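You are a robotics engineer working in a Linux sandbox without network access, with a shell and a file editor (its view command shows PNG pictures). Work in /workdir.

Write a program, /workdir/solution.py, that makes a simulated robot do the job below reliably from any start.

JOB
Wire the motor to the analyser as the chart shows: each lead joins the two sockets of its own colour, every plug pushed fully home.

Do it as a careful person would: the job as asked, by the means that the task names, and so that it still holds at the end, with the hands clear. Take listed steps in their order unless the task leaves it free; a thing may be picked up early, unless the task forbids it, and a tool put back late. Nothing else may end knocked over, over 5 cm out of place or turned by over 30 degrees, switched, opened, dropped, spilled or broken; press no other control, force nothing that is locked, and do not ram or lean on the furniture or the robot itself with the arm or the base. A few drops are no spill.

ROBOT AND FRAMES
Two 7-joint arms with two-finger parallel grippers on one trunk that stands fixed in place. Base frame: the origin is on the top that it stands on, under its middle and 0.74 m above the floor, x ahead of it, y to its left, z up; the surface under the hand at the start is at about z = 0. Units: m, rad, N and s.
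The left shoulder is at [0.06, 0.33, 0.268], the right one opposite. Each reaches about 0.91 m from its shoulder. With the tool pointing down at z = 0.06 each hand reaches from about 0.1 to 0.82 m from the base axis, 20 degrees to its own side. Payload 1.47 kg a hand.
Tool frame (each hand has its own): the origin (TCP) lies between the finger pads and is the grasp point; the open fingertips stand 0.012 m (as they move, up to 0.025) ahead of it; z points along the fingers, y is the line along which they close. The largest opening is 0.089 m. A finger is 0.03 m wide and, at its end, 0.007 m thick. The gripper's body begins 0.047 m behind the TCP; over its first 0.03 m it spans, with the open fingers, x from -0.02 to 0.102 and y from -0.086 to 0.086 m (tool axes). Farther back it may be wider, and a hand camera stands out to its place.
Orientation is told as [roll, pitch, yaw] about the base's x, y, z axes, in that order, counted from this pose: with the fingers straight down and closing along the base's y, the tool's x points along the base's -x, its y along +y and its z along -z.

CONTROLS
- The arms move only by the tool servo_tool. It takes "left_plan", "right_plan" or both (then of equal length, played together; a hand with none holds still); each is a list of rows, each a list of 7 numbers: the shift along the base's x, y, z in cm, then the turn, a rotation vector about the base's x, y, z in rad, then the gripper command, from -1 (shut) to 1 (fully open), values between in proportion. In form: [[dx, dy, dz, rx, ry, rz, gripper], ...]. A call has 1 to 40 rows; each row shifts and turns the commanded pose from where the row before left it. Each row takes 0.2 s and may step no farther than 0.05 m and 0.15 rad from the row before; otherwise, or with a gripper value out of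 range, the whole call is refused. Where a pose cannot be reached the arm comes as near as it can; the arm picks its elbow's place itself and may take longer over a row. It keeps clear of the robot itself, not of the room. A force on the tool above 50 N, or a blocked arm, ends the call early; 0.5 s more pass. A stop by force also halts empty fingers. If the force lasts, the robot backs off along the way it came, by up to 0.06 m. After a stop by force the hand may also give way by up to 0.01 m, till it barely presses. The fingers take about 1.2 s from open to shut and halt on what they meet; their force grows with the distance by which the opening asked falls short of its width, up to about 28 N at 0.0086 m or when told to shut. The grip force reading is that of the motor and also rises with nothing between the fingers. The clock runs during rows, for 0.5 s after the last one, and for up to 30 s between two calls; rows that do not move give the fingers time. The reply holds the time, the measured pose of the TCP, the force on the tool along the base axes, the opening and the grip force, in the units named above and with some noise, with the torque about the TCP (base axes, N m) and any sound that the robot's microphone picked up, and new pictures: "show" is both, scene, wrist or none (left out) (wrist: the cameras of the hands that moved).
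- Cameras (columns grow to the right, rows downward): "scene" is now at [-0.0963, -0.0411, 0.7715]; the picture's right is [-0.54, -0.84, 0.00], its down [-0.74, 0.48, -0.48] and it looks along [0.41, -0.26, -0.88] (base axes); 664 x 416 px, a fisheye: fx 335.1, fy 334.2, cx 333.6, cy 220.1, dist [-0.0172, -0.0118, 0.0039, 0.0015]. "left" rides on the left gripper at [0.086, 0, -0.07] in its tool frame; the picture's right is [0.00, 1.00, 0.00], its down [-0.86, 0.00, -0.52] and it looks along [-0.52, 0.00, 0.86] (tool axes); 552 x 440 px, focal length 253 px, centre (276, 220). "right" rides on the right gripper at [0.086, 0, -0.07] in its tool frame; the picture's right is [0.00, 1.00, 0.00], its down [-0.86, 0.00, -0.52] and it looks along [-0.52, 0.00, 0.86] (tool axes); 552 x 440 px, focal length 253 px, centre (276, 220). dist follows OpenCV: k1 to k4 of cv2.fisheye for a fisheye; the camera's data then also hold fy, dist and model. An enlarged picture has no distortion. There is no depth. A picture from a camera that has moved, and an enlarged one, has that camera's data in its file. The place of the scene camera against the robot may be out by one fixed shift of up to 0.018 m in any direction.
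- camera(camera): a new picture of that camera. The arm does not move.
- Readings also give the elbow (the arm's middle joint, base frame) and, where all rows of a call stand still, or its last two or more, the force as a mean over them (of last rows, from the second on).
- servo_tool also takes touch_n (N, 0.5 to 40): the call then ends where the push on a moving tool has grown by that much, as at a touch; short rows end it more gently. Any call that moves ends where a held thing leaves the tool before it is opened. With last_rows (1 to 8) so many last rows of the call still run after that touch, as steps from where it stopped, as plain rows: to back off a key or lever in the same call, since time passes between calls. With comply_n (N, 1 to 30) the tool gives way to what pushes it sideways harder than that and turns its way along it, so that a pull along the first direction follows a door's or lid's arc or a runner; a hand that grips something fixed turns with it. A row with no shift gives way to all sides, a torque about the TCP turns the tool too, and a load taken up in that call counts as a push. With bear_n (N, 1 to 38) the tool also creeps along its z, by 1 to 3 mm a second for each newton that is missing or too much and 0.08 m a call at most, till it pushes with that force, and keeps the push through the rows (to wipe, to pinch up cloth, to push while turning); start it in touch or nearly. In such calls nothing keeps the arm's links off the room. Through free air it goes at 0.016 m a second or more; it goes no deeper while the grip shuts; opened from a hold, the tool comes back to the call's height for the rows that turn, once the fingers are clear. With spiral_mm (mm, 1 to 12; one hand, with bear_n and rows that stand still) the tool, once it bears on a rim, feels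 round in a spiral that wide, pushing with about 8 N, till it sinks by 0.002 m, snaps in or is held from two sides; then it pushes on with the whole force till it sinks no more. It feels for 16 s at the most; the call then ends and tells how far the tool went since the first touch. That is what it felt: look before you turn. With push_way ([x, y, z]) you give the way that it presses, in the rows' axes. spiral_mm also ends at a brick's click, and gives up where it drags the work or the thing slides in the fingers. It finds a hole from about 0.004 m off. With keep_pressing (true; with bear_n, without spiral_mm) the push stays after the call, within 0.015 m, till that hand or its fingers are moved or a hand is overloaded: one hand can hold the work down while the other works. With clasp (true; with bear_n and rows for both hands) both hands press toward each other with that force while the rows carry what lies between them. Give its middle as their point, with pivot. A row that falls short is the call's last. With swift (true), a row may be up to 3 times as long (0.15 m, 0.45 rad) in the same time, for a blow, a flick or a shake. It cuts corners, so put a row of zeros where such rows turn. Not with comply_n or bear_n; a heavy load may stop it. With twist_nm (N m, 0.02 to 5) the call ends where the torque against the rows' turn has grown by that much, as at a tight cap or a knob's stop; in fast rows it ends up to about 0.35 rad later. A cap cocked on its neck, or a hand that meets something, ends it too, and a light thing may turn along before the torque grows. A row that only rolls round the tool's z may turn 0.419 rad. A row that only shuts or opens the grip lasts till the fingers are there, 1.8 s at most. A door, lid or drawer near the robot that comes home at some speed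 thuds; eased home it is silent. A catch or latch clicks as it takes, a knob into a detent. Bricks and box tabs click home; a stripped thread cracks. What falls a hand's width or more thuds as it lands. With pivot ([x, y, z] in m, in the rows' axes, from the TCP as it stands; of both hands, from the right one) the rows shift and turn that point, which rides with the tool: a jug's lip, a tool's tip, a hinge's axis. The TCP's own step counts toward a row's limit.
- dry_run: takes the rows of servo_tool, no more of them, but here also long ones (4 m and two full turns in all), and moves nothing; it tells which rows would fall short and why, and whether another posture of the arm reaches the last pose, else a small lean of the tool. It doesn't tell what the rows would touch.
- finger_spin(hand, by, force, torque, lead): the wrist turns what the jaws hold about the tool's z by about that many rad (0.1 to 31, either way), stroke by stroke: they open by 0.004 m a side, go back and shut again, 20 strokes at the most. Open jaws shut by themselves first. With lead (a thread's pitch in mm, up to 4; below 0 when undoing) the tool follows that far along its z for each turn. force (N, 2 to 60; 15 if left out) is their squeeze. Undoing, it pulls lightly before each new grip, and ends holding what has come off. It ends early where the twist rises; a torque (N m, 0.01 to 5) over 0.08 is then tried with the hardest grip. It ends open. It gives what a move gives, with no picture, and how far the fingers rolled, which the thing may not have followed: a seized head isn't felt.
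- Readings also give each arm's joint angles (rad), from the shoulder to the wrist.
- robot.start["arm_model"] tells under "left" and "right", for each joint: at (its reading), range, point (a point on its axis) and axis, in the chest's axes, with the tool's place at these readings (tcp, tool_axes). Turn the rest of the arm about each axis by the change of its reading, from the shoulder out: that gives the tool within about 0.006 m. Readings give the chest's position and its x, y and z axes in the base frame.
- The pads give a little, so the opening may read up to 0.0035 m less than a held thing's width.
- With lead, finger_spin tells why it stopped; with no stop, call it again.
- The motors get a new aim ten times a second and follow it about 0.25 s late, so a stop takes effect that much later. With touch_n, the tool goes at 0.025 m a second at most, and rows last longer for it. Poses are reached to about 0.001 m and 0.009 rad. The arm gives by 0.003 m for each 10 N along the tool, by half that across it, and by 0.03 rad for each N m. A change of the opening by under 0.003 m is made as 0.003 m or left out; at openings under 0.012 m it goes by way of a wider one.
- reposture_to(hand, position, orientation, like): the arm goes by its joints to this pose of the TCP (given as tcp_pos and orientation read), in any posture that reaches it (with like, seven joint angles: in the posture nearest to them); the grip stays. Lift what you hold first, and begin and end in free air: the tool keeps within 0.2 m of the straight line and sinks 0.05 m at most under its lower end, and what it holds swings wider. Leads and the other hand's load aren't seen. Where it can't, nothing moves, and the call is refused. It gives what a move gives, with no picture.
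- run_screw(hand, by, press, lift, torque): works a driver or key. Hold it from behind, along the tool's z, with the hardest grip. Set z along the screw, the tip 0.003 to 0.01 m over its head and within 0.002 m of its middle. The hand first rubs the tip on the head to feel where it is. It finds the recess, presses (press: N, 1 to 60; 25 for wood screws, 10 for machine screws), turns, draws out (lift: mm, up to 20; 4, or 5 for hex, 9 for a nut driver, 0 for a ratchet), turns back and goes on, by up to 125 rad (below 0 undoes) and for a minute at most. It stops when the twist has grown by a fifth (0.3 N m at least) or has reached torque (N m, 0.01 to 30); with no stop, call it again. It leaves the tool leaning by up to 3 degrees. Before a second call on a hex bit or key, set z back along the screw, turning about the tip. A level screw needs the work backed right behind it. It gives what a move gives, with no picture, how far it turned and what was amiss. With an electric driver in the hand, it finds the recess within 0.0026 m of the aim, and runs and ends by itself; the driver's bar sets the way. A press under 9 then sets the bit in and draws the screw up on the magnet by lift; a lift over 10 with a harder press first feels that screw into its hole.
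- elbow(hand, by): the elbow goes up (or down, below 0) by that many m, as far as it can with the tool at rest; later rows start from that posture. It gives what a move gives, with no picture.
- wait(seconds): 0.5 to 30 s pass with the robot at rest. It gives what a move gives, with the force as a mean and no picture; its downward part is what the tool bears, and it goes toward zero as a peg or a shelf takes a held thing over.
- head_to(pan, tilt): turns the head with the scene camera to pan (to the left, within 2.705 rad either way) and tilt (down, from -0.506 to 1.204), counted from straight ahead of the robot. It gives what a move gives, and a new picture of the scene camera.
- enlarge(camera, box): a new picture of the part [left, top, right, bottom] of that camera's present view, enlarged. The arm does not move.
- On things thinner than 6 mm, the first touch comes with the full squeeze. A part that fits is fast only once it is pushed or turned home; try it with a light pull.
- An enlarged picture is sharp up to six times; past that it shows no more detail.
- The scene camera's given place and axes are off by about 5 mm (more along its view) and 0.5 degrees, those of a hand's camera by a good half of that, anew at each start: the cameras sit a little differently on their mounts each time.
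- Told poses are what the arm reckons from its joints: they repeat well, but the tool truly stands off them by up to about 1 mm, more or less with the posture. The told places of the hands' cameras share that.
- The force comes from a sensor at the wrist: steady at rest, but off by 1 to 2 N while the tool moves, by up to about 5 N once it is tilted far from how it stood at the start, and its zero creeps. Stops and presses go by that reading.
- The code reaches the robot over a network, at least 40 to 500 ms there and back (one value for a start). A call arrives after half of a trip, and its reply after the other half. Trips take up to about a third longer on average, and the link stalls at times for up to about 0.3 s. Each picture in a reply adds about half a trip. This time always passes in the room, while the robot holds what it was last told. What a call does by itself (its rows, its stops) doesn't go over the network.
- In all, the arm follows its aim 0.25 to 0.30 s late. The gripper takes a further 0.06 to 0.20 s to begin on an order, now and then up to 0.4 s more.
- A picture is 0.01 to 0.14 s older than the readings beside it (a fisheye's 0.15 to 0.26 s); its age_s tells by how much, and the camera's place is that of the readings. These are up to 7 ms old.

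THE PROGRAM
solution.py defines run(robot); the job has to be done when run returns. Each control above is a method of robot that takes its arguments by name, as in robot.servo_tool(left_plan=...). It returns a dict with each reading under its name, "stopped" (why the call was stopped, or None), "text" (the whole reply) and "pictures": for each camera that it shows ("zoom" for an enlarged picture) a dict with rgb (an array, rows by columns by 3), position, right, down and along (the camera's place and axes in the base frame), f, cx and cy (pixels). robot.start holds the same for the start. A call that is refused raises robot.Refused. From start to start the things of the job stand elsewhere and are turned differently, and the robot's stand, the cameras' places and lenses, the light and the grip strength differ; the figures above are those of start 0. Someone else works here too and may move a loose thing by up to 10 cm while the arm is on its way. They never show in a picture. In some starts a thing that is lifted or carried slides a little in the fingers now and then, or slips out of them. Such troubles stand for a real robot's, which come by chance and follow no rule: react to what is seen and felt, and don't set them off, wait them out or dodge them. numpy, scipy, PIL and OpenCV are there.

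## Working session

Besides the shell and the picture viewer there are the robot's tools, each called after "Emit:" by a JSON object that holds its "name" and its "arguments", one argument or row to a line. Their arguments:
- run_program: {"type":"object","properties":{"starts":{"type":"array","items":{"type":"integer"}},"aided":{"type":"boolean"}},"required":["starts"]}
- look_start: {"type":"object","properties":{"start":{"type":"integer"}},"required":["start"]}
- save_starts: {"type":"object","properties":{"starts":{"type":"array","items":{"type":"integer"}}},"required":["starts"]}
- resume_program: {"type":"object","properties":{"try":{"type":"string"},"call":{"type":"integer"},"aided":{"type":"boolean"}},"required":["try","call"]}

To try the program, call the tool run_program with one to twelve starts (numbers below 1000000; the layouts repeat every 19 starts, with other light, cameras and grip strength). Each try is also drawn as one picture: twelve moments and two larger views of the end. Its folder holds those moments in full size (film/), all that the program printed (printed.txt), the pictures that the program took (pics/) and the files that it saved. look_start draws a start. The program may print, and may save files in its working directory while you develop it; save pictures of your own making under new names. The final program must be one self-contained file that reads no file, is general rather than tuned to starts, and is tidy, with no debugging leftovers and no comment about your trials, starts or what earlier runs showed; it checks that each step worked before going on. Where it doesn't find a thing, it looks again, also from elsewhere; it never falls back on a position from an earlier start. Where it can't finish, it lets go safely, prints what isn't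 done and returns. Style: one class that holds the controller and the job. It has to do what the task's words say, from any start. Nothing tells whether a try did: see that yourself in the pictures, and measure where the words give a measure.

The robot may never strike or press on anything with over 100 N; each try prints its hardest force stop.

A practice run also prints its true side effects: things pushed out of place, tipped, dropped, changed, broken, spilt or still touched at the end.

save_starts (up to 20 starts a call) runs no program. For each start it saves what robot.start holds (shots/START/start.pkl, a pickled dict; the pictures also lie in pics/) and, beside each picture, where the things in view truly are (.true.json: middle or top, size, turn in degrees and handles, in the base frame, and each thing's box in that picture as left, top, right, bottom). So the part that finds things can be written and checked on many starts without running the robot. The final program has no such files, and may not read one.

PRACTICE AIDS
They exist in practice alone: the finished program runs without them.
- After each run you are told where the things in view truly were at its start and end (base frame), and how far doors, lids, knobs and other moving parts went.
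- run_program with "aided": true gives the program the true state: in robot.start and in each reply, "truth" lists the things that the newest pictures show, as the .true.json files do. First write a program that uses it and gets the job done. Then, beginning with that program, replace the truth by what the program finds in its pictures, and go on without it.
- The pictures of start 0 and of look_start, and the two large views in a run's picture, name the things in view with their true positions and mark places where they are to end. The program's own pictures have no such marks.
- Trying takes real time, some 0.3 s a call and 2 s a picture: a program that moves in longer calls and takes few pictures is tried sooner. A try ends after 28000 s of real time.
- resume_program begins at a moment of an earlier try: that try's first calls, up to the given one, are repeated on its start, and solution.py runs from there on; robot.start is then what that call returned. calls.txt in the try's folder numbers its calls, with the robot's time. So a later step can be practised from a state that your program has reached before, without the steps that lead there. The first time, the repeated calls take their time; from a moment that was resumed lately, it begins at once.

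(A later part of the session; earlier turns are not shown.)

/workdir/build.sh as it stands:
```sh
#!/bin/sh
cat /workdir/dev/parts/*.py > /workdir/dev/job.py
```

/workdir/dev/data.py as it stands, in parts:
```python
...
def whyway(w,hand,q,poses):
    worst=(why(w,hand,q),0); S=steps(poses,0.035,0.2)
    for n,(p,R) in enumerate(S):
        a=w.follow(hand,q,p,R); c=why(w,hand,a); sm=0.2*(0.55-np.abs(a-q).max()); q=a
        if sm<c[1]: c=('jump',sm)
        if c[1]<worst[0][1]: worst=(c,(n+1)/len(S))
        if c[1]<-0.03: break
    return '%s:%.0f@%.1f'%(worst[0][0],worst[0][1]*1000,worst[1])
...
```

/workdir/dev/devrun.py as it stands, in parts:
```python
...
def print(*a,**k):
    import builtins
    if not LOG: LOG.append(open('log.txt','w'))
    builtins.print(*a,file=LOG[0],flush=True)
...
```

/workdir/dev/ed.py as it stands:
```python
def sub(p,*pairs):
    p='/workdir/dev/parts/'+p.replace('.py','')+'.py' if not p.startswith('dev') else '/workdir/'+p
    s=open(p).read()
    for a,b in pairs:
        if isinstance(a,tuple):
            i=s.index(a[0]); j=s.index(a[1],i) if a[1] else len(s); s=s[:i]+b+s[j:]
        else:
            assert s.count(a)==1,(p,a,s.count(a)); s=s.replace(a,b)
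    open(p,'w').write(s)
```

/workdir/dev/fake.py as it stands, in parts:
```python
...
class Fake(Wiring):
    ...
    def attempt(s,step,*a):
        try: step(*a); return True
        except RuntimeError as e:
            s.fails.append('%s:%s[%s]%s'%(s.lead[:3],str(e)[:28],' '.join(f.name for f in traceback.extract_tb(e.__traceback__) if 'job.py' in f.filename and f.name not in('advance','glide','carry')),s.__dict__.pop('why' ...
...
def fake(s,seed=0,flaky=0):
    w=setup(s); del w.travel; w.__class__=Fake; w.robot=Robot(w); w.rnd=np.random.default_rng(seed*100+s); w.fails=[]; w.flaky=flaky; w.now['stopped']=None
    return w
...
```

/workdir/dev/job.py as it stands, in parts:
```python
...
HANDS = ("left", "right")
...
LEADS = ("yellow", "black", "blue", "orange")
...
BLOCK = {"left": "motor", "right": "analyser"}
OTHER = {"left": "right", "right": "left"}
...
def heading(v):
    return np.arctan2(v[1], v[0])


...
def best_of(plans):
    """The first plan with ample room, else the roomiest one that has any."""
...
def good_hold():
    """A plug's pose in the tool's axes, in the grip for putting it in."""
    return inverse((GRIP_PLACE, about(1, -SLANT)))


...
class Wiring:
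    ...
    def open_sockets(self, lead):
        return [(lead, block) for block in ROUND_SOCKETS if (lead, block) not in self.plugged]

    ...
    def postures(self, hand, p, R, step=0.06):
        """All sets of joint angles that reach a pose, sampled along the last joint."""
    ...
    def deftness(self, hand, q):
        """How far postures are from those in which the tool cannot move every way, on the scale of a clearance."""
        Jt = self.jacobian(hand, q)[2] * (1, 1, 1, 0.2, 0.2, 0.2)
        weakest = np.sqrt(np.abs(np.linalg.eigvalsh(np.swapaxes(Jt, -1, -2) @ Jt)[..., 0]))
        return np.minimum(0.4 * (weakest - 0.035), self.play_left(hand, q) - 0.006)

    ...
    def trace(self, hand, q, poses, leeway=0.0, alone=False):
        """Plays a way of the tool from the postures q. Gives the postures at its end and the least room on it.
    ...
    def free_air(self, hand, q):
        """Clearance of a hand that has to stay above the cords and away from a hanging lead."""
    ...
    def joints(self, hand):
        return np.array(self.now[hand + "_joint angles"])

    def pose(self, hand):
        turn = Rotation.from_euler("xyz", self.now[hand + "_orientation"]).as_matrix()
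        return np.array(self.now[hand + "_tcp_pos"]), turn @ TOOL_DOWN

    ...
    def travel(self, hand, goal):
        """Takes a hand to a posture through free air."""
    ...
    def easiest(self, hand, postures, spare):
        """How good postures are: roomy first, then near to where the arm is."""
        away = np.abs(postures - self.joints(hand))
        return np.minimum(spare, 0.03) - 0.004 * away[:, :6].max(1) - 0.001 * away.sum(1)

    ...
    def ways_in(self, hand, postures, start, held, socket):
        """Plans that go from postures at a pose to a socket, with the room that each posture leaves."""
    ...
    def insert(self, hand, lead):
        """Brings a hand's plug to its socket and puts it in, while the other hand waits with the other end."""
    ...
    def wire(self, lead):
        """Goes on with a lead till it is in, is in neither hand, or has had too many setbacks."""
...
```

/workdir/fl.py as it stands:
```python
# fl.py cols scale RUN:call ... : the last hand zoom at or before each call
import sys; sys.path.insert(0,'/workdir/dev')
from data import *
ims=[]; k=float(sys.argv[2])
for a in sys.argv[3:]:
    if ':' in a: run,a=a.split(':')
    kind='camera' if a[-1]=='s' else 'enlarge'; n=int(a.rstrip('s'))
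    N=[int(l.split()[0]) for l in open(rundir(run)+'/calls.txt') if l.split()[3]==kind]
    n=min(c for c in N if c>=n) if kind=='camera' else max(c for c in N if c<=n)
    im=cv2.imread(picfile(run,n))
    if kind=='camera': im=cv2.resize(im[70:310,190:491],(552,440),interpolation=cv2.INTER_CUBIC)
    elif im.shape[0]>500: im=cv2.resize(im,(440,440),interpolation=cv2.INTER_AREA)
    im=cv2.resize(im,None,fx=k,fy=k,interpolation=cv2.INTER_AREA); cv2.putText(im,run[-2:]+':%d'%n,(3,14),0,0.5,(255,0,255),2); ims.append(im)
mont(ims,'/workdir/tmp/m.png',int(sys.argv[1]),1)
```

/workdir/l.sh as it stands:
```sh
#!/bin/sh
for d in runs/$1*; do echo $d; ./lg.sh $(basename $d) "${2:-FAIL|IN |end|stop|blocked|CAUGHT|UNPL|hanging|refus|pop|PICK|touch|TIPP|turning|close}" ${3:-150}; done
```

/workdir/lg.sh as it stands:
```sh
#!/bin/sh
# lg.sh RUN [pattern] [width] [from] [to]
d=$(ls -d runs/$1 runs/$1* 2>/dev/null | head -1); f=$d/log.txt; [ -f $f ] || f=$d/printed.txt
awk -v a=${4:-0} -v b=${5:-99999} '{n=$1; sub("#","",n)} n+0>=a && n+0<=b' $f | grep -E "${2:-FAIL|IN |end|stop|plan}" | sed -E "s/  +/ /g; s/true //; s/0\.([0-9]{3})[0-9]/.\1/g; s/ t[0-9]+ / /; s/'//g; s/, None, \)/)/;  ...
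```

Emit:
{"name": "resume_program", "arguments": {
  "try": "048_start62",
  "call": 407,
  "aided": true
}}

```text
start 62: the program ran to its end; ended at 911 s after 54 calls; force stops 0; side effects: none; picture: runs/049_start62/film.png
truly, at the start (base frame, m): blue phase lead middle [0.269, -0.145, 0.003]; blue phase plug middle [0.179, -0.082, 0.006], turned 79.0 degrees; yellow phase lead middle [0.246, 0.243, 0.003]; yellow phase plug middle [0.159, 0.242, 0.006], turned 71.0 degrees; yellow phase plug middle [0.145, 0.203, 0.006], turned 71.0 degrees; orange phase lead middle [0.404, 0.248, 0.003]; orange phase plug middle [0.321, 0.277, 0.006], turned 78.0 degrees; orange phase plug middle [0.312, 0.236, 0.006], turned 78.0 degrees; sensor lead middle [0.347, -0.315, 0.003]; sensor plug middle [0.249, -0.275, 0.006], turned 79.0 degrees; sensor plug middle [0.241, -0.316, 0.006], turned 79.0 degrees; motor test rig middle [0.323, 0.036, 0.027], turned -94.0 degrees; wiring chart middle [0.575, 0.08, 0.133], turned -81.0 degrees
truly, at the end (base frame, m): blue phase lead middle [0.269, -0.145, 0.003]; blue phase plug middle [0.179, -0.082, 0.006], turned 79.0 degrees; blue phase plug middle [0.171, -0.123, 0.006], turned 79.0 degrees; yellow phase lead middle [0.259, 0.031, 0.079]; yellow phase plug middle [0.28, -0.055, 0.055], turned -77.0 degrees; yellow phase plug middle [0.294, 0.132, 0.056], turned 135.0 degrees; orange phase lead middle [0.404, 0.248, 0.003]; orange phase plug middle [0.321, 0.277, 0.006], turned 77.0 degrees; orange phase plug middle [0.312, 0.236, 0.006], turned 78.0 degrees; sensor lead middle [0.281, 0.011, 0.071]; sensor plug middle [0.29, 0.071, 0.057], turned -94.0 degrees; sensor plug middle [0.285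, 0.007, 0.057], turned -95.0 degrees; wiring chart middle [0.575, 0.08, 0.133], turned -81.0 degrees
```

```bash
cd /workdir; ./lg.sh 049 "look|peck|press|FAIL|IN " 190; cat dev/off.py; cat > tmp/t53.py <<'E'
import sys; sys.path.insert(0,'/workdir/dev')
from fake import *
import collections
w=fake(3,1,0)
og=Wiring.get_ready
def gr(s,hand,lead,*ways):
    try: return og(s,hand,lead,*ways)
    except RuntimeError:
        print('FAILED',hand,lead,len(ways),s.joints(OTHER[hand]).round(2),s.pose(OTHER[hand])[0], 'rig',s.rig[0],heading(s.rig[1][:,0]))
        for way in ways[:4]:
            P=s.postures(hand,*way[0],step=0.1); ends,rooms=s.trace(hand,P,way); fa=s.free_air(hand,P); d=s.deftness(hand,P)
            pl=best_of(s.ways_in(hand,ends,way[-1],good_hold(),(lead,BLOCK[hand])))
            print(len(P),[int((x>0).sum()) for x in (rooms,fa,d,pl.rooms if pl else np.zeros(1))], way[0][0], collections.Counter(whyway(s,hand,q,way).split(':')[0] for q in P).most_common(4))
        raise SystemExit
Fake.get_ready=gr
for lead in LEADS[::-1]:
    for k in range(3):
        if w.open_sockets(lead):
            for h in HANDS: w.attempt(w.park,h)
            w.wire(lead)
    w.loose[lead]=[]
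E
python3 tmp/t53.py
```

```text
#415 look [-12.2 2.1 29.9] b40.3 err [ 0.4 -2.4 0.1] yaw-5 tilt82 z14.7 way [26.8 1.9] blind [-2.6 2.6] [0.36 0.22 0.74 0.97 0.72]
#426 peck [-0. -0.1 -1.7]
#427 look [-12.7 2.1 29.0] b42.8 err [ 0.8 -3. 0.2] yaw-5 tilt87 z0.7 way [10.1 -0.2] blind [8.1 1. ] [0.27 0.39 0.8 0.91 0.65]
#434 peck [-0.3 0.4 -1.8]
#442 press 13 False z0 80.9 0.0:-1,-1,3 -0.2:-1,-1,6 -0.6:-0,-2,8 -0.9:-1,-1,10 -2.0:-1,-0,9 -2.4:-1,-1,11 -3.0:-2,-1,14 -2.9,2,2
#450 press 18 True z0 77.9 0.0,-0,6 0.0:-0,-1,8 0.0:-1,0,10 -0.1:-1,-2,14 -0.4:-1,-1,16 -4.3:-0,0,8 -4.3,2,2
#451 IN (black, analyser) | err [-1. -0.8 -0.5] yaw-4 tilt89
import sys; sys.path.insert(0,'/workdir/dev')
from data import *
def setup(s):
    w=W(s); T=truth(s)
    rig=[t for t in T if t['name']=='motor test rig'][0]; ch=[t for t in T if t['name']=='wiring chart'][0]
    w.rig=(np.array(rig['centre'])*[1,1,0],about(2,np.radians(rig['yaw']+90)))
    A=about(2,np.radians(ch['yaw']+90)); foot=np.array(ch['centre'])*[1,1,0]-A[:,0]*0.0965
    w.room=w.room[:3]+[box((-1,0.53,-1),(2,2,2)),box((0.7,-2,-1),(2,2,2)),box((0,-0.21,0),(0.1,0.21,0.283),foot,A@about(1,0.36))]
    w.now=dict(w.now)
    for h in HANDS: put(w,h,PARKED)
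    for b in ROUND_SOCKETS:
        w.sockets.update({(l,b):y for l,y in zip(PHASES,ROUND_SOCKETS[b])}); w.sockets['black',b]=FLAT_SOCKETS[b]
    for t in T:
        if 'plug' in t['name']:
            lead=t['name'].split()[0].replace('sensor','black'); a=np.radians(t['yaw']+90); d=np.array([np.cos(a),np.sin(a),0])
            w.loose.setdefault(lead,[]).append(((np.r_[t['centre'][:2],0.0065]+d*(0.0125 if lead=='black' else 0.01),plug_axes(d)),None))
    def travel(h,q):
        if w.route(h,w.joints(h),q) is None: raise RuntimeError('no route')
        put(w,h,q)
    w.travel=travel
    return w
def put(w,h,q):
    p,R=w.forward(h,q); w.now[h+'_joint angles']=np.array(q); w.now[h+'_tcp_pos']=p; w.now[h+'_orientation']=Rotation.from_matrix(R@TOOL_DOWN).as_euler('xyz')
FAILED left yellow 18 [ 0.49 -0.19  0.23  1.29  0.31  1.8   1.29] [ 0.3021 -0.0035  0.5746] rig [0.25  0.013 0.   ] -0.017453292519943295
78 [0, 25, 55, 8] [0.3069 0.0694 0.3488] [('arm', 33), ('wall4', 16), ('q2', 11), ('wall3', 10)]
78 [0, 25, 55, 8] [0.3069 0.0694 0.3488] [('arm', 33), ('wall4', 16), ('q2', 11), ('wall3', 10)]
78 [0, 30, 55, 7] [0.3068 0.0695 0.3488] [('arm', 31), ('wall4', 16), ('q2', 11), ('wall3', 10)]
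63 [0, 29, 54, 1] [0.3185 0.0607 0.3432] [('arm', 22), ('wall4', 16), ('wall3', 10), ('q2', 8)]
```

```bash
cd /workdir; cat runs/04[0-9]*/log.txt | grep -oE "hanging \[[^]]*\]" | tr -d '[]' | awk '{print $4}' | sort -n | awk '{a[NR]=$1} END{print NR,a[1],a[int(NR*0.1)],a[int(NR*0.5)],a[int(NR*0.9)],a[NR-2],a[NR-1],a[NR]}'; python3 - <<'E'
import re
s=open('/workdir/tmp/t53.py').read()
s=s.replace("for way in ways[:4]:","for way in ways[::2]:").replace("way[0][0], coll","way[1][0].round(3),way[1][1][:,2].round(2),'best %.3f'%np.min([rooms,fa,d,pl.rooms if pl else -1+0*d],0).max(),'%.3f'%rooms.max(),whyway(s,hand,P[rooms.argmax()],way)) #").replace("'rig',","s.pose(OTHER[hand])[1].round(2).tolist(),'rig',")
open('/workdir/tmp/t53.py','w').write(s)
E
python3 tmp/t53.py
```

```text
106 -18. -7. 4. 35. 40. 42. 44.
FAILED left yellow 18 [ 0.49 -0.19  0.23  1.29  0.31  1.8   1.29] [ 0.3021 -0.0035  0.5746] [[0.89, -0.45, -0.0], [-0.43, -0.84, 0.33], [-0.15, -0.3, -0.94]] rig [0.25  0.013 0.   ] -0.017453292519943295
78 [0, 25, 55, 8] [ 0.25  -0.013  0.34 ] [-0.52 -0.25 -0.81] best -0.005 -0.005 arm:-5@0.5
78 [0, 30, 55, 7] [ 0.25  -0.013  0.34 ] [-0.52 -0.25 -0.82] best -0.004 -0.004 arm:-4@0.5
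63 [0, 29, 54, 1] [ 0.251 -0.013  0.339] [-0.58 -0.2  -0.79] best -0.008 -0.008 arm:-8@0.5
58 [0, 33, 53, 3] [ 0.252 -0.014  0.339] [-0.64 -0.15 -0.76] best -0.008 -0.008 arm:-8@0.4
56 [0, 30, 53, 4] [ 0.252 -0.014  0.339] [-0.63 -0.16 -0.76] best -0.009 -0.009 arm:-9@0.4
88 [0, 28, 63, 8] [ 0.249 -0.011  0.34 ] [-0.46 -0.32 -0.83] best -0.005 -0.005 arm:-5@0.6
53 [0, 29, 49, 4] [ 0.253 -0.016  0.338] [-0.68 -0.09 -0.73] best -0.004 -0.004 arm:-4@0.4
54 [0, 30, 49, 5] [ 0.253 -0.015  0.338] [-0.67 -0.1  -0.73] best -0.004 -0.004 arm:-4@0.4
78 [0, 25, 55, 8] [ 0.25  -0.013  0.34 ] [-0.52 -0.25 -0.81] best -0.005 -0.005 arm:-5@0.5
```

```bash
cd /workdir; python3 - <<'E'
import sys; sys.path.insert(0,'dev')
from ed import sub
sub('55_plan',("""        for way in ways:
            postures = self.postures(hand, *way[0], step=0.1)""","""        for least, way in product((0, -0.007), ways):
            postures = self.postures(hand, *way[0], step=0.1)"""),
("            if lead and (rooms > 0).any():","            if lead and (rooms > least).any():"),
("""            if (rooms > 0).any():
                self.travel(hand, postures[self.easiest(hand, postures, 3 * rooms).argmax()])
                return way""","""            if (rooms > least).any():
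                self.travel(hand, postures[self.easiest(hand, postures, 3 * rooms).argmax()])
                return way"""))
E
./build.sh; python3 dev/fake.py 1 0 3; cat > solution.py <<'E'
import sys; sys.path.insert(0,'/workdir/dev'); import devrun
def run(robot): devrun.go(robot,setbacks=6)
E
```

```text
3 in 8 calls 347 far 0.298 big 1.3 8s
```

Emit:
{"name": "run_program", "arguments": {
  "starts": [58,64,67,68,70],
  "aided": true
}}

```text
start 58: the program ran to its end; ended at 1433 s after 821 calls; force stops 0; side effects: none; picture: runs/050_start58/film.png
truly, at the start (base frame, m): blue phase lead middle [0.3, -0.241, 0.003]; blue phase plug middle [0.193, -0.224, 0.006], turned 92.0 degrees; blue phase plug middle [0.195, -0.266, 0.006], turned 92.0 degrees; yellow phase lead middle [0.217, 0.189, 0.008]; yellow phase plug middle [0.109, 0.165, 0.006], turned 123.0 degrees; yellow phase plug middle [0.132, 0.13, 0.006], turned 123.0 degrees; orange phase lead middle [0.308, 0.182, 0.003]; orange phase plug middle [0.206, 0.218, 0.006], turned 82.0 degrees; orange phase plug middle [0.2, 0.177, 0.006], turned 82.0 degrees; sensor lead middle [0.301, -0.387, 0.003]; sensor plug middle [0.204, -0.344, 0.006], turned 77.0 degrees; sensor plug middle [0.195, -0.385, 0.006], turned 77.0 degrees; wiring chart middle [0.56, -0.043, 0.133], turned -92.0 degrees; motor test rig middle [0.341, -0.043, 0.027], turned -89.0 degrees
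truly, at the end (base frame, m): blue phase lead middle [0.254, -0.025, 0.094]; blue phase plug middle [0.305, -0.107, 0.055], turned -95.0 degrees; blue phase plug middle [0.303, 0.08, 0.055], turned -1.0 degrees; yellow phase lead middle [0.309, -0.048, 0.072]; yellow phase plug middle [0.304, 0.051, 0.055], turned -52.0 degrees; yellow phase plug middle [0.306, -0.137, 0.055], turned -90.0 degrees; orange phase lead middle [0.256, -0.061, 0.096]; orange phase plug middle [0.306, -0.167, 0.055], turned -178.0 degrees; orange phase plug middle [0.304, 0.021, 0.055], turned -88.0 degrees; sensor lead middle [0.243, -0.033, 0.079]; sensor plug middle [0.304, -0.075, 0.058], turned -90.0 degrees; sensor plug middle [0.304, -0.011, 0.057], turned -88.0 degrees

start 64: the program ran to its end; ended at 1652 s after 734 calls; force stops 0; side effects: a lead is still touched; a lead is still touched; picture: runs/050_start64/film.png
truly, at the start (base frame, m): blue phase lead middle [0.141, -0.133, 0.025]; blue phase plug middle [0.041, -0.123, 0.006], turned 97.0 degrees; blue phase plug middle [0.045, -0.165, 0.006], turned 97.0 degrees; yellow phase lead middle [0.327, 0.391, 0.003]; yellow phase plug middle [0.22, 0.377, 0.006], turned 109.0 degrees; yellow phase plug middle [0.233, 0.337, 0.006], turned 109.0 degrees; orange phase lead middle [0.242, 0.222, 0.003]; orange phase plug middle [0.138, 0.253, 0.006], turned 84.0 degrees; orange phase plug middle [0.134, 0.211, 0.006], turned 84.0 degrees; sensor lead middle [0.317, -0.231, 0.003]; sensor plug middle [0.218, -0.268, 0.006], turned 122.0 degrees; sensor plug middle [0.24, -0.304, 0.006], turned 122.0 degrees; wiring chart middle [0.519, -0.085, 0.133], turned -79.0 degrees; motor test rig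 middle [0.214, 0.002, 0.027], turned -78.0 degrees
truly, at the end (base frame, m): blue phase lead middle [0.214, 0.019, 0.28]; blue phase plug middle [0.309, -0.043, 0.249], turned 174.0 degrees; yellow phase lead middle [0.178, 0.003, 0.071]; yellow phase plug middle [0.159, 0.086, 0.056], turned -118.0 degrees; yellow phase plug middle [0.199, -0.098, 0.054], turned -126.0 degrees; orange phase lead middle [0.242, 0.222, 0.003]; orange phase plug middle [0.138, 0.253, 0.006], turned 84.0 degrees; orange phase plug middle [0.134, 0.211, 0.006], turned 84.0 degrees; sensor lead middle [0.123, -0.036, 0.093]; sensor plug middle [0.187, -0.039, 0.058], turned -78.0 degrees; sensor plug middle [0.172, 0.025, 0.057], turned -77.0 degrees; motor test rig middle [0.214, 0.002, 0.027], turned -78.0 degrees; wiring chart middle [0.519, -0.085, 0.133], turned -79.0 degrees

start 67: the program ran to its end; ended at 1721 s after 971 calls; force stops 0; side effects: none; picture: runs/050_start67/film.png
truly, at the start (base frame, m): blue phase lead middle [0.273, -0.223, 0.005]; blue phase plug middle [0.168, -0.226, 0.006], turned 87.0 degrees; yellow phase lead middle [0.364, 0.288, 0.003]; yellow phase plug middle [0.26, 0.317, 0.006], turned 85.0 degrees; yellow phase plug middle [0.256, 0.275, 0.006], turned 85.0 degrees; orange phase lead middle [0.291, 0.161, 0.003]; orange phase plug middle [0.184, 0.143, 0.006], turned 110.0 degrees; orange phase plug middle [0.199, 0.104, 0.006], turned 110.0 degrees; sensor lead middle [0.323, -0.251, 0.003]; sensor plug middle [0.218, -0.266, 0.006], turned 109.0 degrees; sensor plug middle [0.232, -0.305, 0.006], turned 109.0 degrees; wiring chart middle [0.619, 0.051, 0.133], turned -93.0 degrees; motor test rig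 middle [0.335, -0.047, 0.027], turned -91.0 degrees
truly, at the end (base frame, m): blue phase lead middle [0.25, -0.024, 0.084]; blue phase plug middle [0.298, -0.111, 0.054], turned -101.0 degrees; blue phase plug middle [0.301, 0.077, 0.055], turned -6.0 degrees; yellow phase lead middle [0.306, -0.051, 0.071]; yellow phase plug middle [0.3, 0.047, 0.055], turned -43.0 degrees; yellow phase plug middle [0.297, -0.141, 0.055], turned -93.0 degrees; orange phase lead middle [0.249, -0.063, 0.103]; orange phase plug middle [0.297, -0.171, 0.054], turned 180.0 degrees; orange phase plug middle [0.3, 0.017, 0.055], turned -87.0 degrees; sensor lead middle [0.237, -0.06, 0.092]; sensor plug middle [0.299, -0.079, 0.057], turned -92.0 degrees; sensor plug middle [0.299, -0.015, 0.057], turned -90.0 degrees

start 68: the program ran to its end; ended at 1567 s after 869 calls; force stops 0; side effects: c lead is still touched; c lead is still touched; picture: runs/050_start68/film.png
truly, at the start (base frame, m): blue phase lead middle [0.378, -0.234, 0.042]; blue phase plug middle [0.302, -0.218, 0.006], turned 86.0 degrees; blue phase plug middle [0.3, -0.26, 0.006], turned 86.0 degrees; yellow phase lead middle [0.331, 0.351, 0.003]; yellow phase plug middle [0.23, 0.311, 0.006], turned 122.0 degrees; yellow phase plug middle [0.252, 0.276, 0.006], turned 122.0 degrees; orange phase lead middle [0.237, 0.238, 0.003]; orange phase plug middle [0.129, 0.23, 0.006], turned 105.0 degrees; orange phase plug middle [0.14, 0.189, 0.006], turned 105.0 degrees; sensor lead middle [0.296, -0.317, 0.003]; sensor plug middle [0.2, -0.361, 0.006], turned 125.0 degrees; sensor plug middle [0.224, -0.395, 0.006], turned 125.0 degrees; wiring chart middle [0.497, -0.076,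 0.133], turned -98.0 degrees; motor test rig middle [0.208, -0.027, 0.027], turned -102.0 degrees
truly, at the end (base frame, m): blue phase lead middle [0.184, 0.022, 0.076]; blue phase plug middle [0.198, 0.101, 0.055], turned -53.0 degrees; blue phase plug middle [0.16, -0.083, 0.055], turned 120.0 degrees; yellow phase lead middle [0.185, -0.028, 0.068]; yellow phase plug middle [0.192, 0.072, 0.055], turned -53.0 degrees; yellow phase plug middle [0.154, -0.112, 0.054], turned -103.0 degrees; orange phase lead middle [0.284, -0.052, 0.215]; orange phase plug middle [0.299, 0.02, 0.246], turned -48.0 degrees; orange phase plug middle [0.219, -0.129, 0.158], turned 177.0 degrees; sensor lead middle [0.173, -0.046, 0.079]; sensor plug middle [0.179, 0.011, 0.058], turned -101.0 degrees; sensor plug middle [0.166, -0.052, 0.057], turned -103.0 degrees; motor test rig middle [0.208, -0.027, 0.027], turned -102.0 degrees; wiring chart middle [0.497, -0.076, 0.133], turned -98.0 degrees

start 70: the program ran to its end; ended at 2070 s after 1044 calls; force stops 0; side effects: none; picture: runs/050_start70/film.png
truly, at the start (base frame, m): blue phase lead middle [0.265, -0.204, 0.005]; blue phase plug middle [0.156, -0.189, 0.006], turned 112.0 degrees; blue phase plug middle [0.171, -0.228, 0.006], turned 112.0 degrees; yellow phase lead middle [0.298, 0.301, 0.003]; yellow phase plug middle [0.193, 0.276, 0.006], turned 114.0 degrees; yellow phase plug middle [0.21, 0.238, 0.006], turned 114.0 degrees; orange phase lead middle [0.336, 0.165, 0.003]; orange phase plug middle [0.228, 0.169, 0.006], turned 99.0 degrees; orange phase plug middle [0.235, 0.127, 0.006], turned 99.0 degrees; sensor lead middle [0.269, -0.254, 0.003]; sensor plug middle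 [0.169, -0.288, 0.006], turned 120.0 degrees; sensor plug middle [0.189, -0.324, 0.006], turned 120.0 degrees; motor test rig middle [0.39, -0.04, 0.027], turned -83.0 degrees; wiring chart middle [0.641, -0.013, 0.133], turned -96.0 degrees
truly, at the end (base frame, m): blue phase lead middle [0.356, -0.008, 0.077]; blue phase plug middle [0.34, 0.079, 0.054], turned -146.0 degrees; blue phase plug middle [0.362, -0.108, 0.055], turned -128.0 degrees; yellow phase lead middle [0.359, -0.046, 0.067]; yellow phase plug middle [0.343, 0.049, 0.054], turned -36.0 degrees; yellow phase plug middle [0.366, -0.138, 0.055], turned -88.0 degrees; orange phase lead middle [0.312, -0.092, 0.088]; orange phase plug middle [0.37, -0.168, 0.054], turned -85.0 degrees; orange phase plug middle [0.347, 0.019, 0.056], turned 6.0 degrees; sensor lead middle [0.369, -0.022, 0.074]; sensor plug middle [0.351, -0.011, 0.058], turned -81.0 degrees; sensor plug middle [0.358, -0.076, 0.058], turned -84.0 degrees
```

```bash
cd /workdir; ./l.sh 050 "FAIL|end|stop|blocked|UNPL|refus|pop|touch|TIPP|NONE" 190
```

```text
runs/050_start58
#218 touch 7 [ .210 -.345 .028] [-0.3 0.3 0.7]
#821 end 8 {yellow: 0, black: 0, blue: 0, orange: 0}
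runs/050_start64
 #239 refused reposture_to it found no way there; nothing moved {hand: left, position: [0.25, 0.054, 0.599], orientation: [-0.0, -0.34, -1.571], like: [0.368, -0.354, 0.234, 1.331, 0.386, 1.
#239 FAIL Ref it found no way there; nothing moved [advance, catch, present, get_ready, travel]
#318 FAIL no free way for the arm [advance, catch, get_ready, travel]
 #361 stop: stopped in row 1 (left hand): the held thing left the tool; the commanded pose is now the measured one
#361 touch 10 [0.283 .050 .152] [ 0.2 -0.6 -0.3]
#361 FAIL stopped in row 1 (left hand): the held thing left the tool; the commanded pose is now the measured one [advance, insert, carry, glide]
#395 FAIL no free way for the arm [advance, catch, get_ready, travel]
#423 FAIL no free way for the arm [advance, catch, get_ready, travel]
#728 blocked wall4:-11@1.0 [ 0.65 -1. -0.01 2.66 0.4 1.22 2.08]
#728 FAIL the arms way is not free [advance, insert, together, carry, glide]
#732 blocked wall4:-11@1.0 [ 0.65 -1. -0.01 2.66 0.4 1.22 2.08]
#732 FAIL the arms way is not free [advance, insert, together, carry, glide]
#733 end 4 {yellow: 0, black: 5, blue: 2, orange: 0}
runs/050_start67
#491 FAIL the fingers have not shut squarely on the hanging black plug [advance, catch]
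#530 FAIL the fingers have not shut squarely on the hanging black plug [advance, catch]
#563 FAIL the fingers have not shut squarely on the hanging black plug [advance, catch]
#601 FAIL the fingers have not shut squarely on the hanging black plug [advance, catch]
#971 end 8 {yellow: 0, black: 4, blue: 0, orange: 0}
runs/050_start68
#682 FAIL no free way for the arm [advance, pick_up, travel]
#691 FAIL no free way for the arm [advance, pick_up, travel]
#700 FAIL no free way for the arm [advance, pick_up, travel]
#709 FAIL no free way for the arm [advance, pick_up, travel]
#718 FAIL no free way for the arm [advance, pick_up, travel]
#807 hanging NONE [0.23 0.06 0. ]
#817 TIPPED right [-.006 .337 -.941]
#818 FAIL the orange plug is not seen hanging at the catching place [advance, catch, present]
#868 blocked plug7:32@1.0 [-0.3 -0.45 1. 2.11 0.42 1.41 0.34]
#868 FAIL the arms way is not free [advance, insert, carry, glide]
#869 end 6 {yellow: 0, black: 0, blue: 0, orange: 7}
runs/050_start70
#1044 end 8 {yellow: 0, black: 0, blue: 0, orange: 0}
```

```bash
cd /workdir; ./lg.sh 050_start64 "==|hanging|turning|close|CAUGHT|PICK|HANDED|FAIL|IN " 140 200 740; ./lg.sh 050_start68 "==|hanging|turning|close|CAUGHT|PICK|HANDED|FAIL|IN |spot|stock" 140 670 870
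```

```text
#212 IN (yellow, analyser) | err [-0.1 0. 0. ] yaw-32 tilt88
#218 == 
#223 == black
#233 PICKED black [3.14 0. 0.03] [(left, .017)]
#234 == black
#239 FAIL Ref it found no way there; nothing moved [advance, catch, present, get_ready, travel]
#241 == black
#253 hanging [ -6. -23. -10.] tilt5 to54 x58 [0.55 0.44 0.65] | err [-0.4 0.9 -1.4] yaw243 tilt86
#254 turning -0.60 -> 0.03
#266 hanging [ 6. -22. -10.] tilt5 to86 x112 [0.39 0.47 0.63] | err [-1. 0.9 -1.6] yaw-75 tilt87
#272 close [ 0. -0. 0.] [0.73] flat0.00 | err [-1. 0.9 -1.6] yaw-75 tilt87
#276 CAUGHT right w.016 [-11.2 0.0 30.8] b35.0 | err [ 0.4 1.3 -0.7] yaw-75 tilt87
#277 == black
#291 HANDED left
#292 == black
#305 hanging [ 8. 4. -6.] tilt20 to8 x1 [0.51 0.68 0.65] | err [ 0.6 -0.8 -0.5] yaw187 tilt69
#306 turning -0.60 -> 0.40
#318 hanging [-37. 7. -4.] tilt20 to-58 x122 [0.66 0.53 0.56] | err [-1.1 -1.3 -1.6] yaw122 tilt69
#318 FAIL no free way for the arm [advance, catch, get_ready, travel]
#320 == black
#333 hanging [-36. 6. -3.] tilt23 to-63 x126 [0.45 0.51 0.55] | err [-0.3 -1.4 -0.9] yaw122 tilt69
#341 close [-0. -0. -0.] [0.81] flat0.00 | err [-0.3 -1.4 -0.9] yaw122 tilt69
#346 CAUGHT left w.017 [-8.7 0.0 32.9] b26.7 | err [ 0.5 -0.2 -1.8] yaw74 tilt83
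#347 == black
#361 FAIL stopped in row 1 (left hand): the held thing left the tool; the commanded pose is now the measured one [advance, insert, carry, gl
#365 == black
#383 hanging [-17. -7. -6.] tilt19 to-29 x149 [0.51 0.52 0.67] | err [ 0.3 -1.2 -0.6] yaw149 tilt71
#384 turning 0.00 -> 0.40
#395 hanging [-35. 6. -5.] tilt21 to-63 x127 [0.52 0.45 0.66] | err [0.6 0.4 0.5] yaw122 tilt70
#395 FAIL no free way for the arm [advance, catch, get_ready, travel]
#397 == black
#410 hanging [ 3. 3. -10.] tilt18 to8 x180 [0.51 0.66 0.66] | err [ 0.3 -0.3 -1.3] yaw186 tilt71
#411 turning -0.60 -> 0.40
#423 hanging [-37. 7. -6.] tilt19 to-61 x122 [0.66 0.5 0.53] | err [-1.3 -0.8 -0.6] yaw122 tilt70
#423 FAIL no free way for the arm [advance, catch, get_ready, travel]
#425 == black
#438 hanging [-36. 6. -6.] tilt23 to-65 x126 [0.43 0.5 0.56] | err [-0.3 -0.9 -0.4] yaw122 tilt70
#446 close [ 0. -0. 0.] [0.8] flat0.00 | err [-0.3 -0.9 -0.4] yaw122 tilt70
#451 CAUGHT left w.017 [-8.2 0.0 32.6] b26.7 | err [ 0.4 -0.1 -2.2] yaw75 tilt85
#452 == black
#513 IN (black, motor) | err [-1.7 -0.5 -0.5] yaw13 tilt86
#521 == black
#609 IN (black, analyser) | err [-0.6 0.5 -1.5] yaw12 tilt87
#615 == 
#620 == blue
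#630 PICKED blue [3.14 0.35 0.03] [(right, .012)]
#631 == blue
#645 hanging [ 0. 25. -12.] tilt6 to81 x73 [0.62 0.72 0.67] | err [-0.2 -0.3 -0.6] yaw71 tilt84
#646 turning 0.00 -> -0.35
#657 hanging [ -0. 25. -13.] tilt6 to98 x92 [0.78 0.67 0.69] | err [-0.2 -0.6 -1. ] yaw94 tilt84
#663 close [-0. 0. 0.] [0.88] flat0.01 | err [-0.2 -0.6 -1. ] yaw94 tilt84
#667 CAUGHT left w.013 [-10.7 0.0 31.3] b34.6 | err [ 0.3 0.1 -0.7] yaw103 tilt89
#668 == blue
#682 HANDED right
#683 == blue
#694 hanging [-40. 16. -1.] tilt23 to-35 x162 [0.73 0.83 0.84] | err [-1.1 2. -1.1] yaw141 tilt66
#695 turning 0.00 -> 0.40
#706 hanging [-50. -9. -2.] tilt25 to-5 x163 [0.68 0.69 0.87] | err [-0.6 2.4 -1.1] yaw170 tilt65
#712 close [0. 0. 0.] [0.83] flat0.00 | err [-0.6 2.4 -1.1] yaw170 tilt65
#716 CAUGHT right w.013 [-11.2 0.0 30.5] b34.9 | err [-0.3 2.7 -1.1] yaw180 tilt89
#717 == blue
#728 FAIL the arms way is not free [advance, insert, together, carry, glide]
#730 == blue
#732 FAIL the arms way is not free [advance, insert, together, carry, glide]
#675 == 
#677 stock yel0 bla0 blu0 ora2 0.3s
#680 == orange
#682 FAIL no free way for the arm [advance, pick_up, travel]
#684 == 
#686 stock yel0 bla0 blu0 ora2 0.3s
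#689 == orange
#691 FAIL no free way for the arm [advance, pick_up, travel]
#693 == 
#695 stock yel0 bla0 blu0 ora2 0.3s
#698 == orange
#700 FAIL no free way for the arm [advance, pick_up, travel]
#702 == 
#704 stock yel0 bla0 blu0 ora2 0.3s
#707 == orange
#709 FAIL no free way for the arm [advance, pick_up, travel]
#711 == 
#713 stock yel0 bla0 blu0 ora2 0.3s
#716 == orange
#718 FAIL no free way for the arm [advance, pick_up, travel]
#720 == 
#722 stock yel0 bla0 blu0 ora2 0.3s
#725 == orange
#729 spot [.120 .227 .008] h-166 t-5.5 r-3 [0.89 0.75] | err [2.5 0.7 1.8] yaw193 tilt0
#735 PICKED orange [3.14 0.7 0.03] [(left, .012)]
#736 == orange
#750 hanging [-16. -12. -6.] tilt4 to148 x3 [0.92 0.9 0.81] | err [-1. -0.7 -0. ] yaw-87 tilt85
#756 close [ 0. -0. 0.] [0.94] flat0.00 | err [-1. -0.7 -0. ] yaw-87 tilt85
#760 CAUGHT right w.013 [-11.0 0.0 30.6] b34.8 | err [-0.4 -0.2 -0. ] yaw265 tilt89
#761 == orange
#775 HANDED left
#776 == orange
#807 hanging NONE [0.23 0.06 0. ]
#818 FAIL the orange plug is not seen hanging at the catching place [advance, catch, present]
#820 == orange
#832 hanging [ -0. -15. 9.] tilt39 to-109 x76 [0.68 0.71 0.52] | err [1.7 0.6 0.2] yaw76 tilt53
#833 turning 0.00 -> -0.50
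#844 hanging [28. 3. 8.] tilt38 to-76 x118 [0.65 0.71 0.57] | err [2.1 0.7 0.4] yaw108 tilt53
#850 close [0. 0. 0.] [0.84] flat0.01 | err [2.1 0.7 0.4] yaw108 tilt53
#854 CAUGHT left w.013 [-11.0 0.0 31.3] b35.0 | err [ 0.5 1.6 -0.2] yaw132 tilt89
#855 == orange
#868 FAIL the arms way is not free [advance, insert, carry, glide]
```

```bash
cd /workdir; ./lg.sh 050_start67 "==|hanging|turning|close|CAUGHT|PICK|HANDED|FAIL|IN " 140 410 640; grep -E "^(48[6-9]|52[5-8]|55[8-9]|56[01]|59[6-9]) " runs/050_start67/joints.txt | awk '{print $1,$2,$NF}' | tr '\n' ' '
```

```text
#415 PICKED black [0. 0. 0.03] [(left, .017)]
#416 == black
#431 hanging [ 7. -29. -11.] tilt3 to41 x103 [0.57 0.54 0.56] | err [ 0.8 2.3 -2.7] yaw-74 tilt87
#437 close [ 0. -0. 0.] [0.77] flat0.00 | err [ 0.8 2.3 -2.7] yaw-74 tilt87
#441 CAUGHT right w.016 [-11.3 0.0 31.6] b34.9 | err [-1.1 2.7 -3.2] yaw-74 tilt89
#442 == black
#456 HANDED left
#457 == black
#468 hanging [-25. -15. 3.] tilt18 to-42 x155 [0.33 0.46 0.55] | err [ 0.2 -2.2 1.5] yaw150 tilt73
#469 turning 0.00 -> 0.40
#480 hanging [-36. 3. 4.] tilt21 to-66 x127 [0.39 0.45 0.54] | err [-0.1 -0.3 2.5] yaw120 tilt72
#486 close [-0. 0. 0.] [0.68] flat0.00 | err [-0.1 -0.3 2.5] yaw120 tilt72
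#491 FAIL the fingers have not shut squarely on the hanging black plug [advance, catch]
#493 == black
#506 hanging [ 2. 1. -2.] tilt15 to7 x177 [0.41 0.58 0.58] | err [ 0.8 -1.9 0.8] yaw185 tilt73
#507 turning -0.60 -> 0.40
#519 hanging [-36. 0. 1.] tilt20 to-64 x124 [0.34 0.55 0.47] | err [-0.6 -2. 1. ] yaw120 tilt72
#525 close [ 0. -0. 0.] [0.68] flat0.00 | err [-0.6 -2. 1. ] yaw120 tilt72
#530 FAIL the fingers have not shut squarely on the hanging black plug [advance, catch]
#532 == black
#552 hanging [-30. 1. 2.] tilt21 to-62 x123 [0.46 0.34 0.39] | err [-0.3 -2.6 1.6] yaw119 tilt71
#558 close [ 0. -0. 0.] [0.69] flat0.01 | err [-0.3 -2.6 1.6] yaw119 tilt71
#563 FAIL the fingers have not shut squarely on the hanging black plug [advance, catch]
#565 == black
#578 hanging [-20. -10. 1.] tilt18 to-40 x152 [0.32 0.41 0.55] | err [ 0.2 -2.9 0.6] yaw147 tilt73
#579 turning 0.00 -> 0.40
#590 hanging [-35. 1. 2.] tilt20 to-68 x126 [0.47 0.43 0.55] | err [-0.1 -0.8 1.9] yaw119 tilt72
#596 close [ 0. -0. 0.] [0.68] flat0.00 | err [-0.1 -0.8 1.9] yaw119 tilt72
#601 FAIL the fingers have not shut squarely on the hanging black plug [advance, catch]
#603 == black
#616 hanging [ 2. 1. -3.] tilt15 to5 x176 [0.4 0.57 0.58] | err [ 1.1 -0.5 1.3] yaw185 tilt73
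#617 turning -0.60 -> 0.80
#629 hanging [-30. 21. 2.] tilt20 to-89 x98 [0.51 0.46 0.45] | err [-0.1 -1. 1.1] yaw92 tilt71
#635 close [-0. 0. 0.] [0.73] flat0.01 | err [-0.1 -1. 1.1] yaw92 tilt71
#640 CAUGHT left w.016 [-9.4 0.0 32.1] b29.2 | err [ 1.4 -1.2 -0.2] yaw75 tilt85
486 servo_tool 0.0167] 487 servo_tool 0.0167] 488 servo_tool 0.0167] 489 servo_tool 0.0167] 525 servo_tool 0.0167] 526 servo_tool 0.0167] 527 servo_tool 0.0167] 528 servo_tool 0.0167] 558 servo_tool 0.0167] 559 servo_tool 0.0167] 560 servo_tool 0.0167] 561 servo_tool 0.0167] 596 servo_tool 0.0167] 597 servo_tool 0.0167] 598 servo_tool 0.0167] 599 servo_tool 0.0167] 
```

```bash
cd /workdir; cat > jt.py <<'E'
import sys,json,glob,numpy as np
np.set_printoptions(precision=3,suppress=True,linewidth=200)
d=sorted(glob.glob('/workdir/runs/%s*'%sys.argv[1]))[0]; k=4*(sys.argv[2]=='r')
for l in open(d+'/joints.txt'):
    n,c,j=l.split(' ',2); j=json.loads(j)
    if any(int(a.split('-')[0])<=int(n)<=int(a.split('-')[-1]) for a in sys.argv[3:]): print(n,c[:5],np.round(j[k],2),np.array(j[k+1]),j[k+2],j[k+3])
E
python3 jt.py 050_start67 l 486-490 526-528 636-638; python3 jt.py 050_start64 l 341-345 356-363; python3 fl.py 3 0.8 050_start67:480 486 635 640 050_start64:341 346 347s 361s 365s
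```

```text
486 servo [ 0.13 -1.32  0.62  2.8   1.22  1.22  1.88] [0.208 0.019 0.292] [0.2, -0.3, 0.1] 0.03
487 servo [ 0.13 -1.32  0.62  2.8   1.22  1.22  1.88] [0.208 0.019 0.292] [0.2, -0.4, 0.1] 0.0203
488 servo [-0.01 -0.74  0.56  2.5   1.02  1.34  1.47] [0.254 0.011 0.291] [-0.3, -0.4, 0.0] 0.0203
489 servo [-0.01 -0.74  0.56  2.5   1.01  1.34  1.46] [0.254 0.011 0.291] [-0.2, -0.4, 0.4] 0.026
490 servo [-0.01 -0.74  0.56  2.5   1.01  1.34  1.46] [0.254 0.011 0.291] [-0.3, -0.4, 0.4] 0.0887
526 servo [ 0.14 -1.3   0.63  2.8   1.23  1.21  1.87] [0.209 0.018 0.29 ] [-0.2, -0.3, 0.5] 0.0199
527 servo [-0.01 -0.74  0.57  2.5   1.02  1.33  1.47] [0.253 0.01  0.291] [-0.3, -0.1, 0.0] 0.0199
528 servo [-0.03 -0.75  0.58  2.5   1.02  1.34  1.46] [0.253 0.01  0.291] [0.1, 0.1, 0.0] 0.0256
636 servo [-0.25 -1.47  0.58  2.88  1.45  1.65  1.71] [0.219 0.041 0.289] [0.0, -0.5, 0.7] 0.0167
637 servo [-0.45 -1.02  0.78  2.48  1.23  1.69  1.32] [0.252 0.011 0.291] [-0.3, -0.4, 0.5] 0.0173
638 servo [-0.45 -1.02  0.77  2.48  1.23  1.69  1.32] [0.252 0.011 0.291] [-0.3, -0.4, 0.6] 0.0173
341 servo [ 2.77  1.25 -2.49  2.76 -1.71 -1.25 -1.21] [0.203 0.024 0.284] [0.2, -0.8, -0.3] 0.0305
342 servo [ 2.77  1.25 -2.49  2.76 -1.71 -1.25 -1.21] [0.203 0.024 0.284] [0.1, -0.7, -0.2] 0.0171
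343 servo [ 2.44  0.51 -2.14  2.28 -2.02 -1.31 -1.88] [0.246 0.013 0.291] [-0.4, -1.1, -0.6] 0.0171
344 servo [ 2.34  0.38 -1.98  2.15 -2.14 -1.3  -1.88] [0.252 0.011 0.291] [-0.1, -0.8, -0.5] 0.0168
345 servo [ 2.34  0.38 -1.99  2.16 -2.14 -1.3  -1.88] [0.253 0.011 0.291] [-0.2, -1.0, -0.5] 0.0168
356 servo [ 2.1   0.38 -1.49  1.82 -2.77 -1.28 -2.41] [0.282 0.05  0.27 ] [-0.2, -0.6, -0.5] 0.0168
357 servo [ 2.1   0.38 -1.49  1.82 -2.77 -1.28 -2.41] [0.282 0.05  0.27 ] [0.0, -0.6, -0.5] 0.0168
358 servo [ 2.1   0.38 -1.49  1.82 -2.77 -1.28 -2.41] [0.282 0.05  0.27 ] [0.1, -0.5, -0.6] 0.0168
359 servo [ 2.1   0.38 -1.49  1.82 -2.77 -1.28 -2.41] [0.282 0.05  0.27 ] [0.2, -0.6, -0.7] 0.0168
360 servo [ 1.97  0.45 -1.33  2.02 -2.66 -1.03 -2.52] [0.283 0.051 0.17 ] [0.0, -0.6, -0.4] 0.0168
361 servo [ 1.94  0.47 -1.29  2.05 -2.63 -1.   -2.53] [0.283 0.051 0.153] [0.2, -0.6, -0.3] 0.0
363 servo [ 1.94  0.47 -1.29  2.05 -2.63 -1.   -2.53] [0.283 0.051 0.153] [0.2, -0.5, -0.4] 0.0188
```

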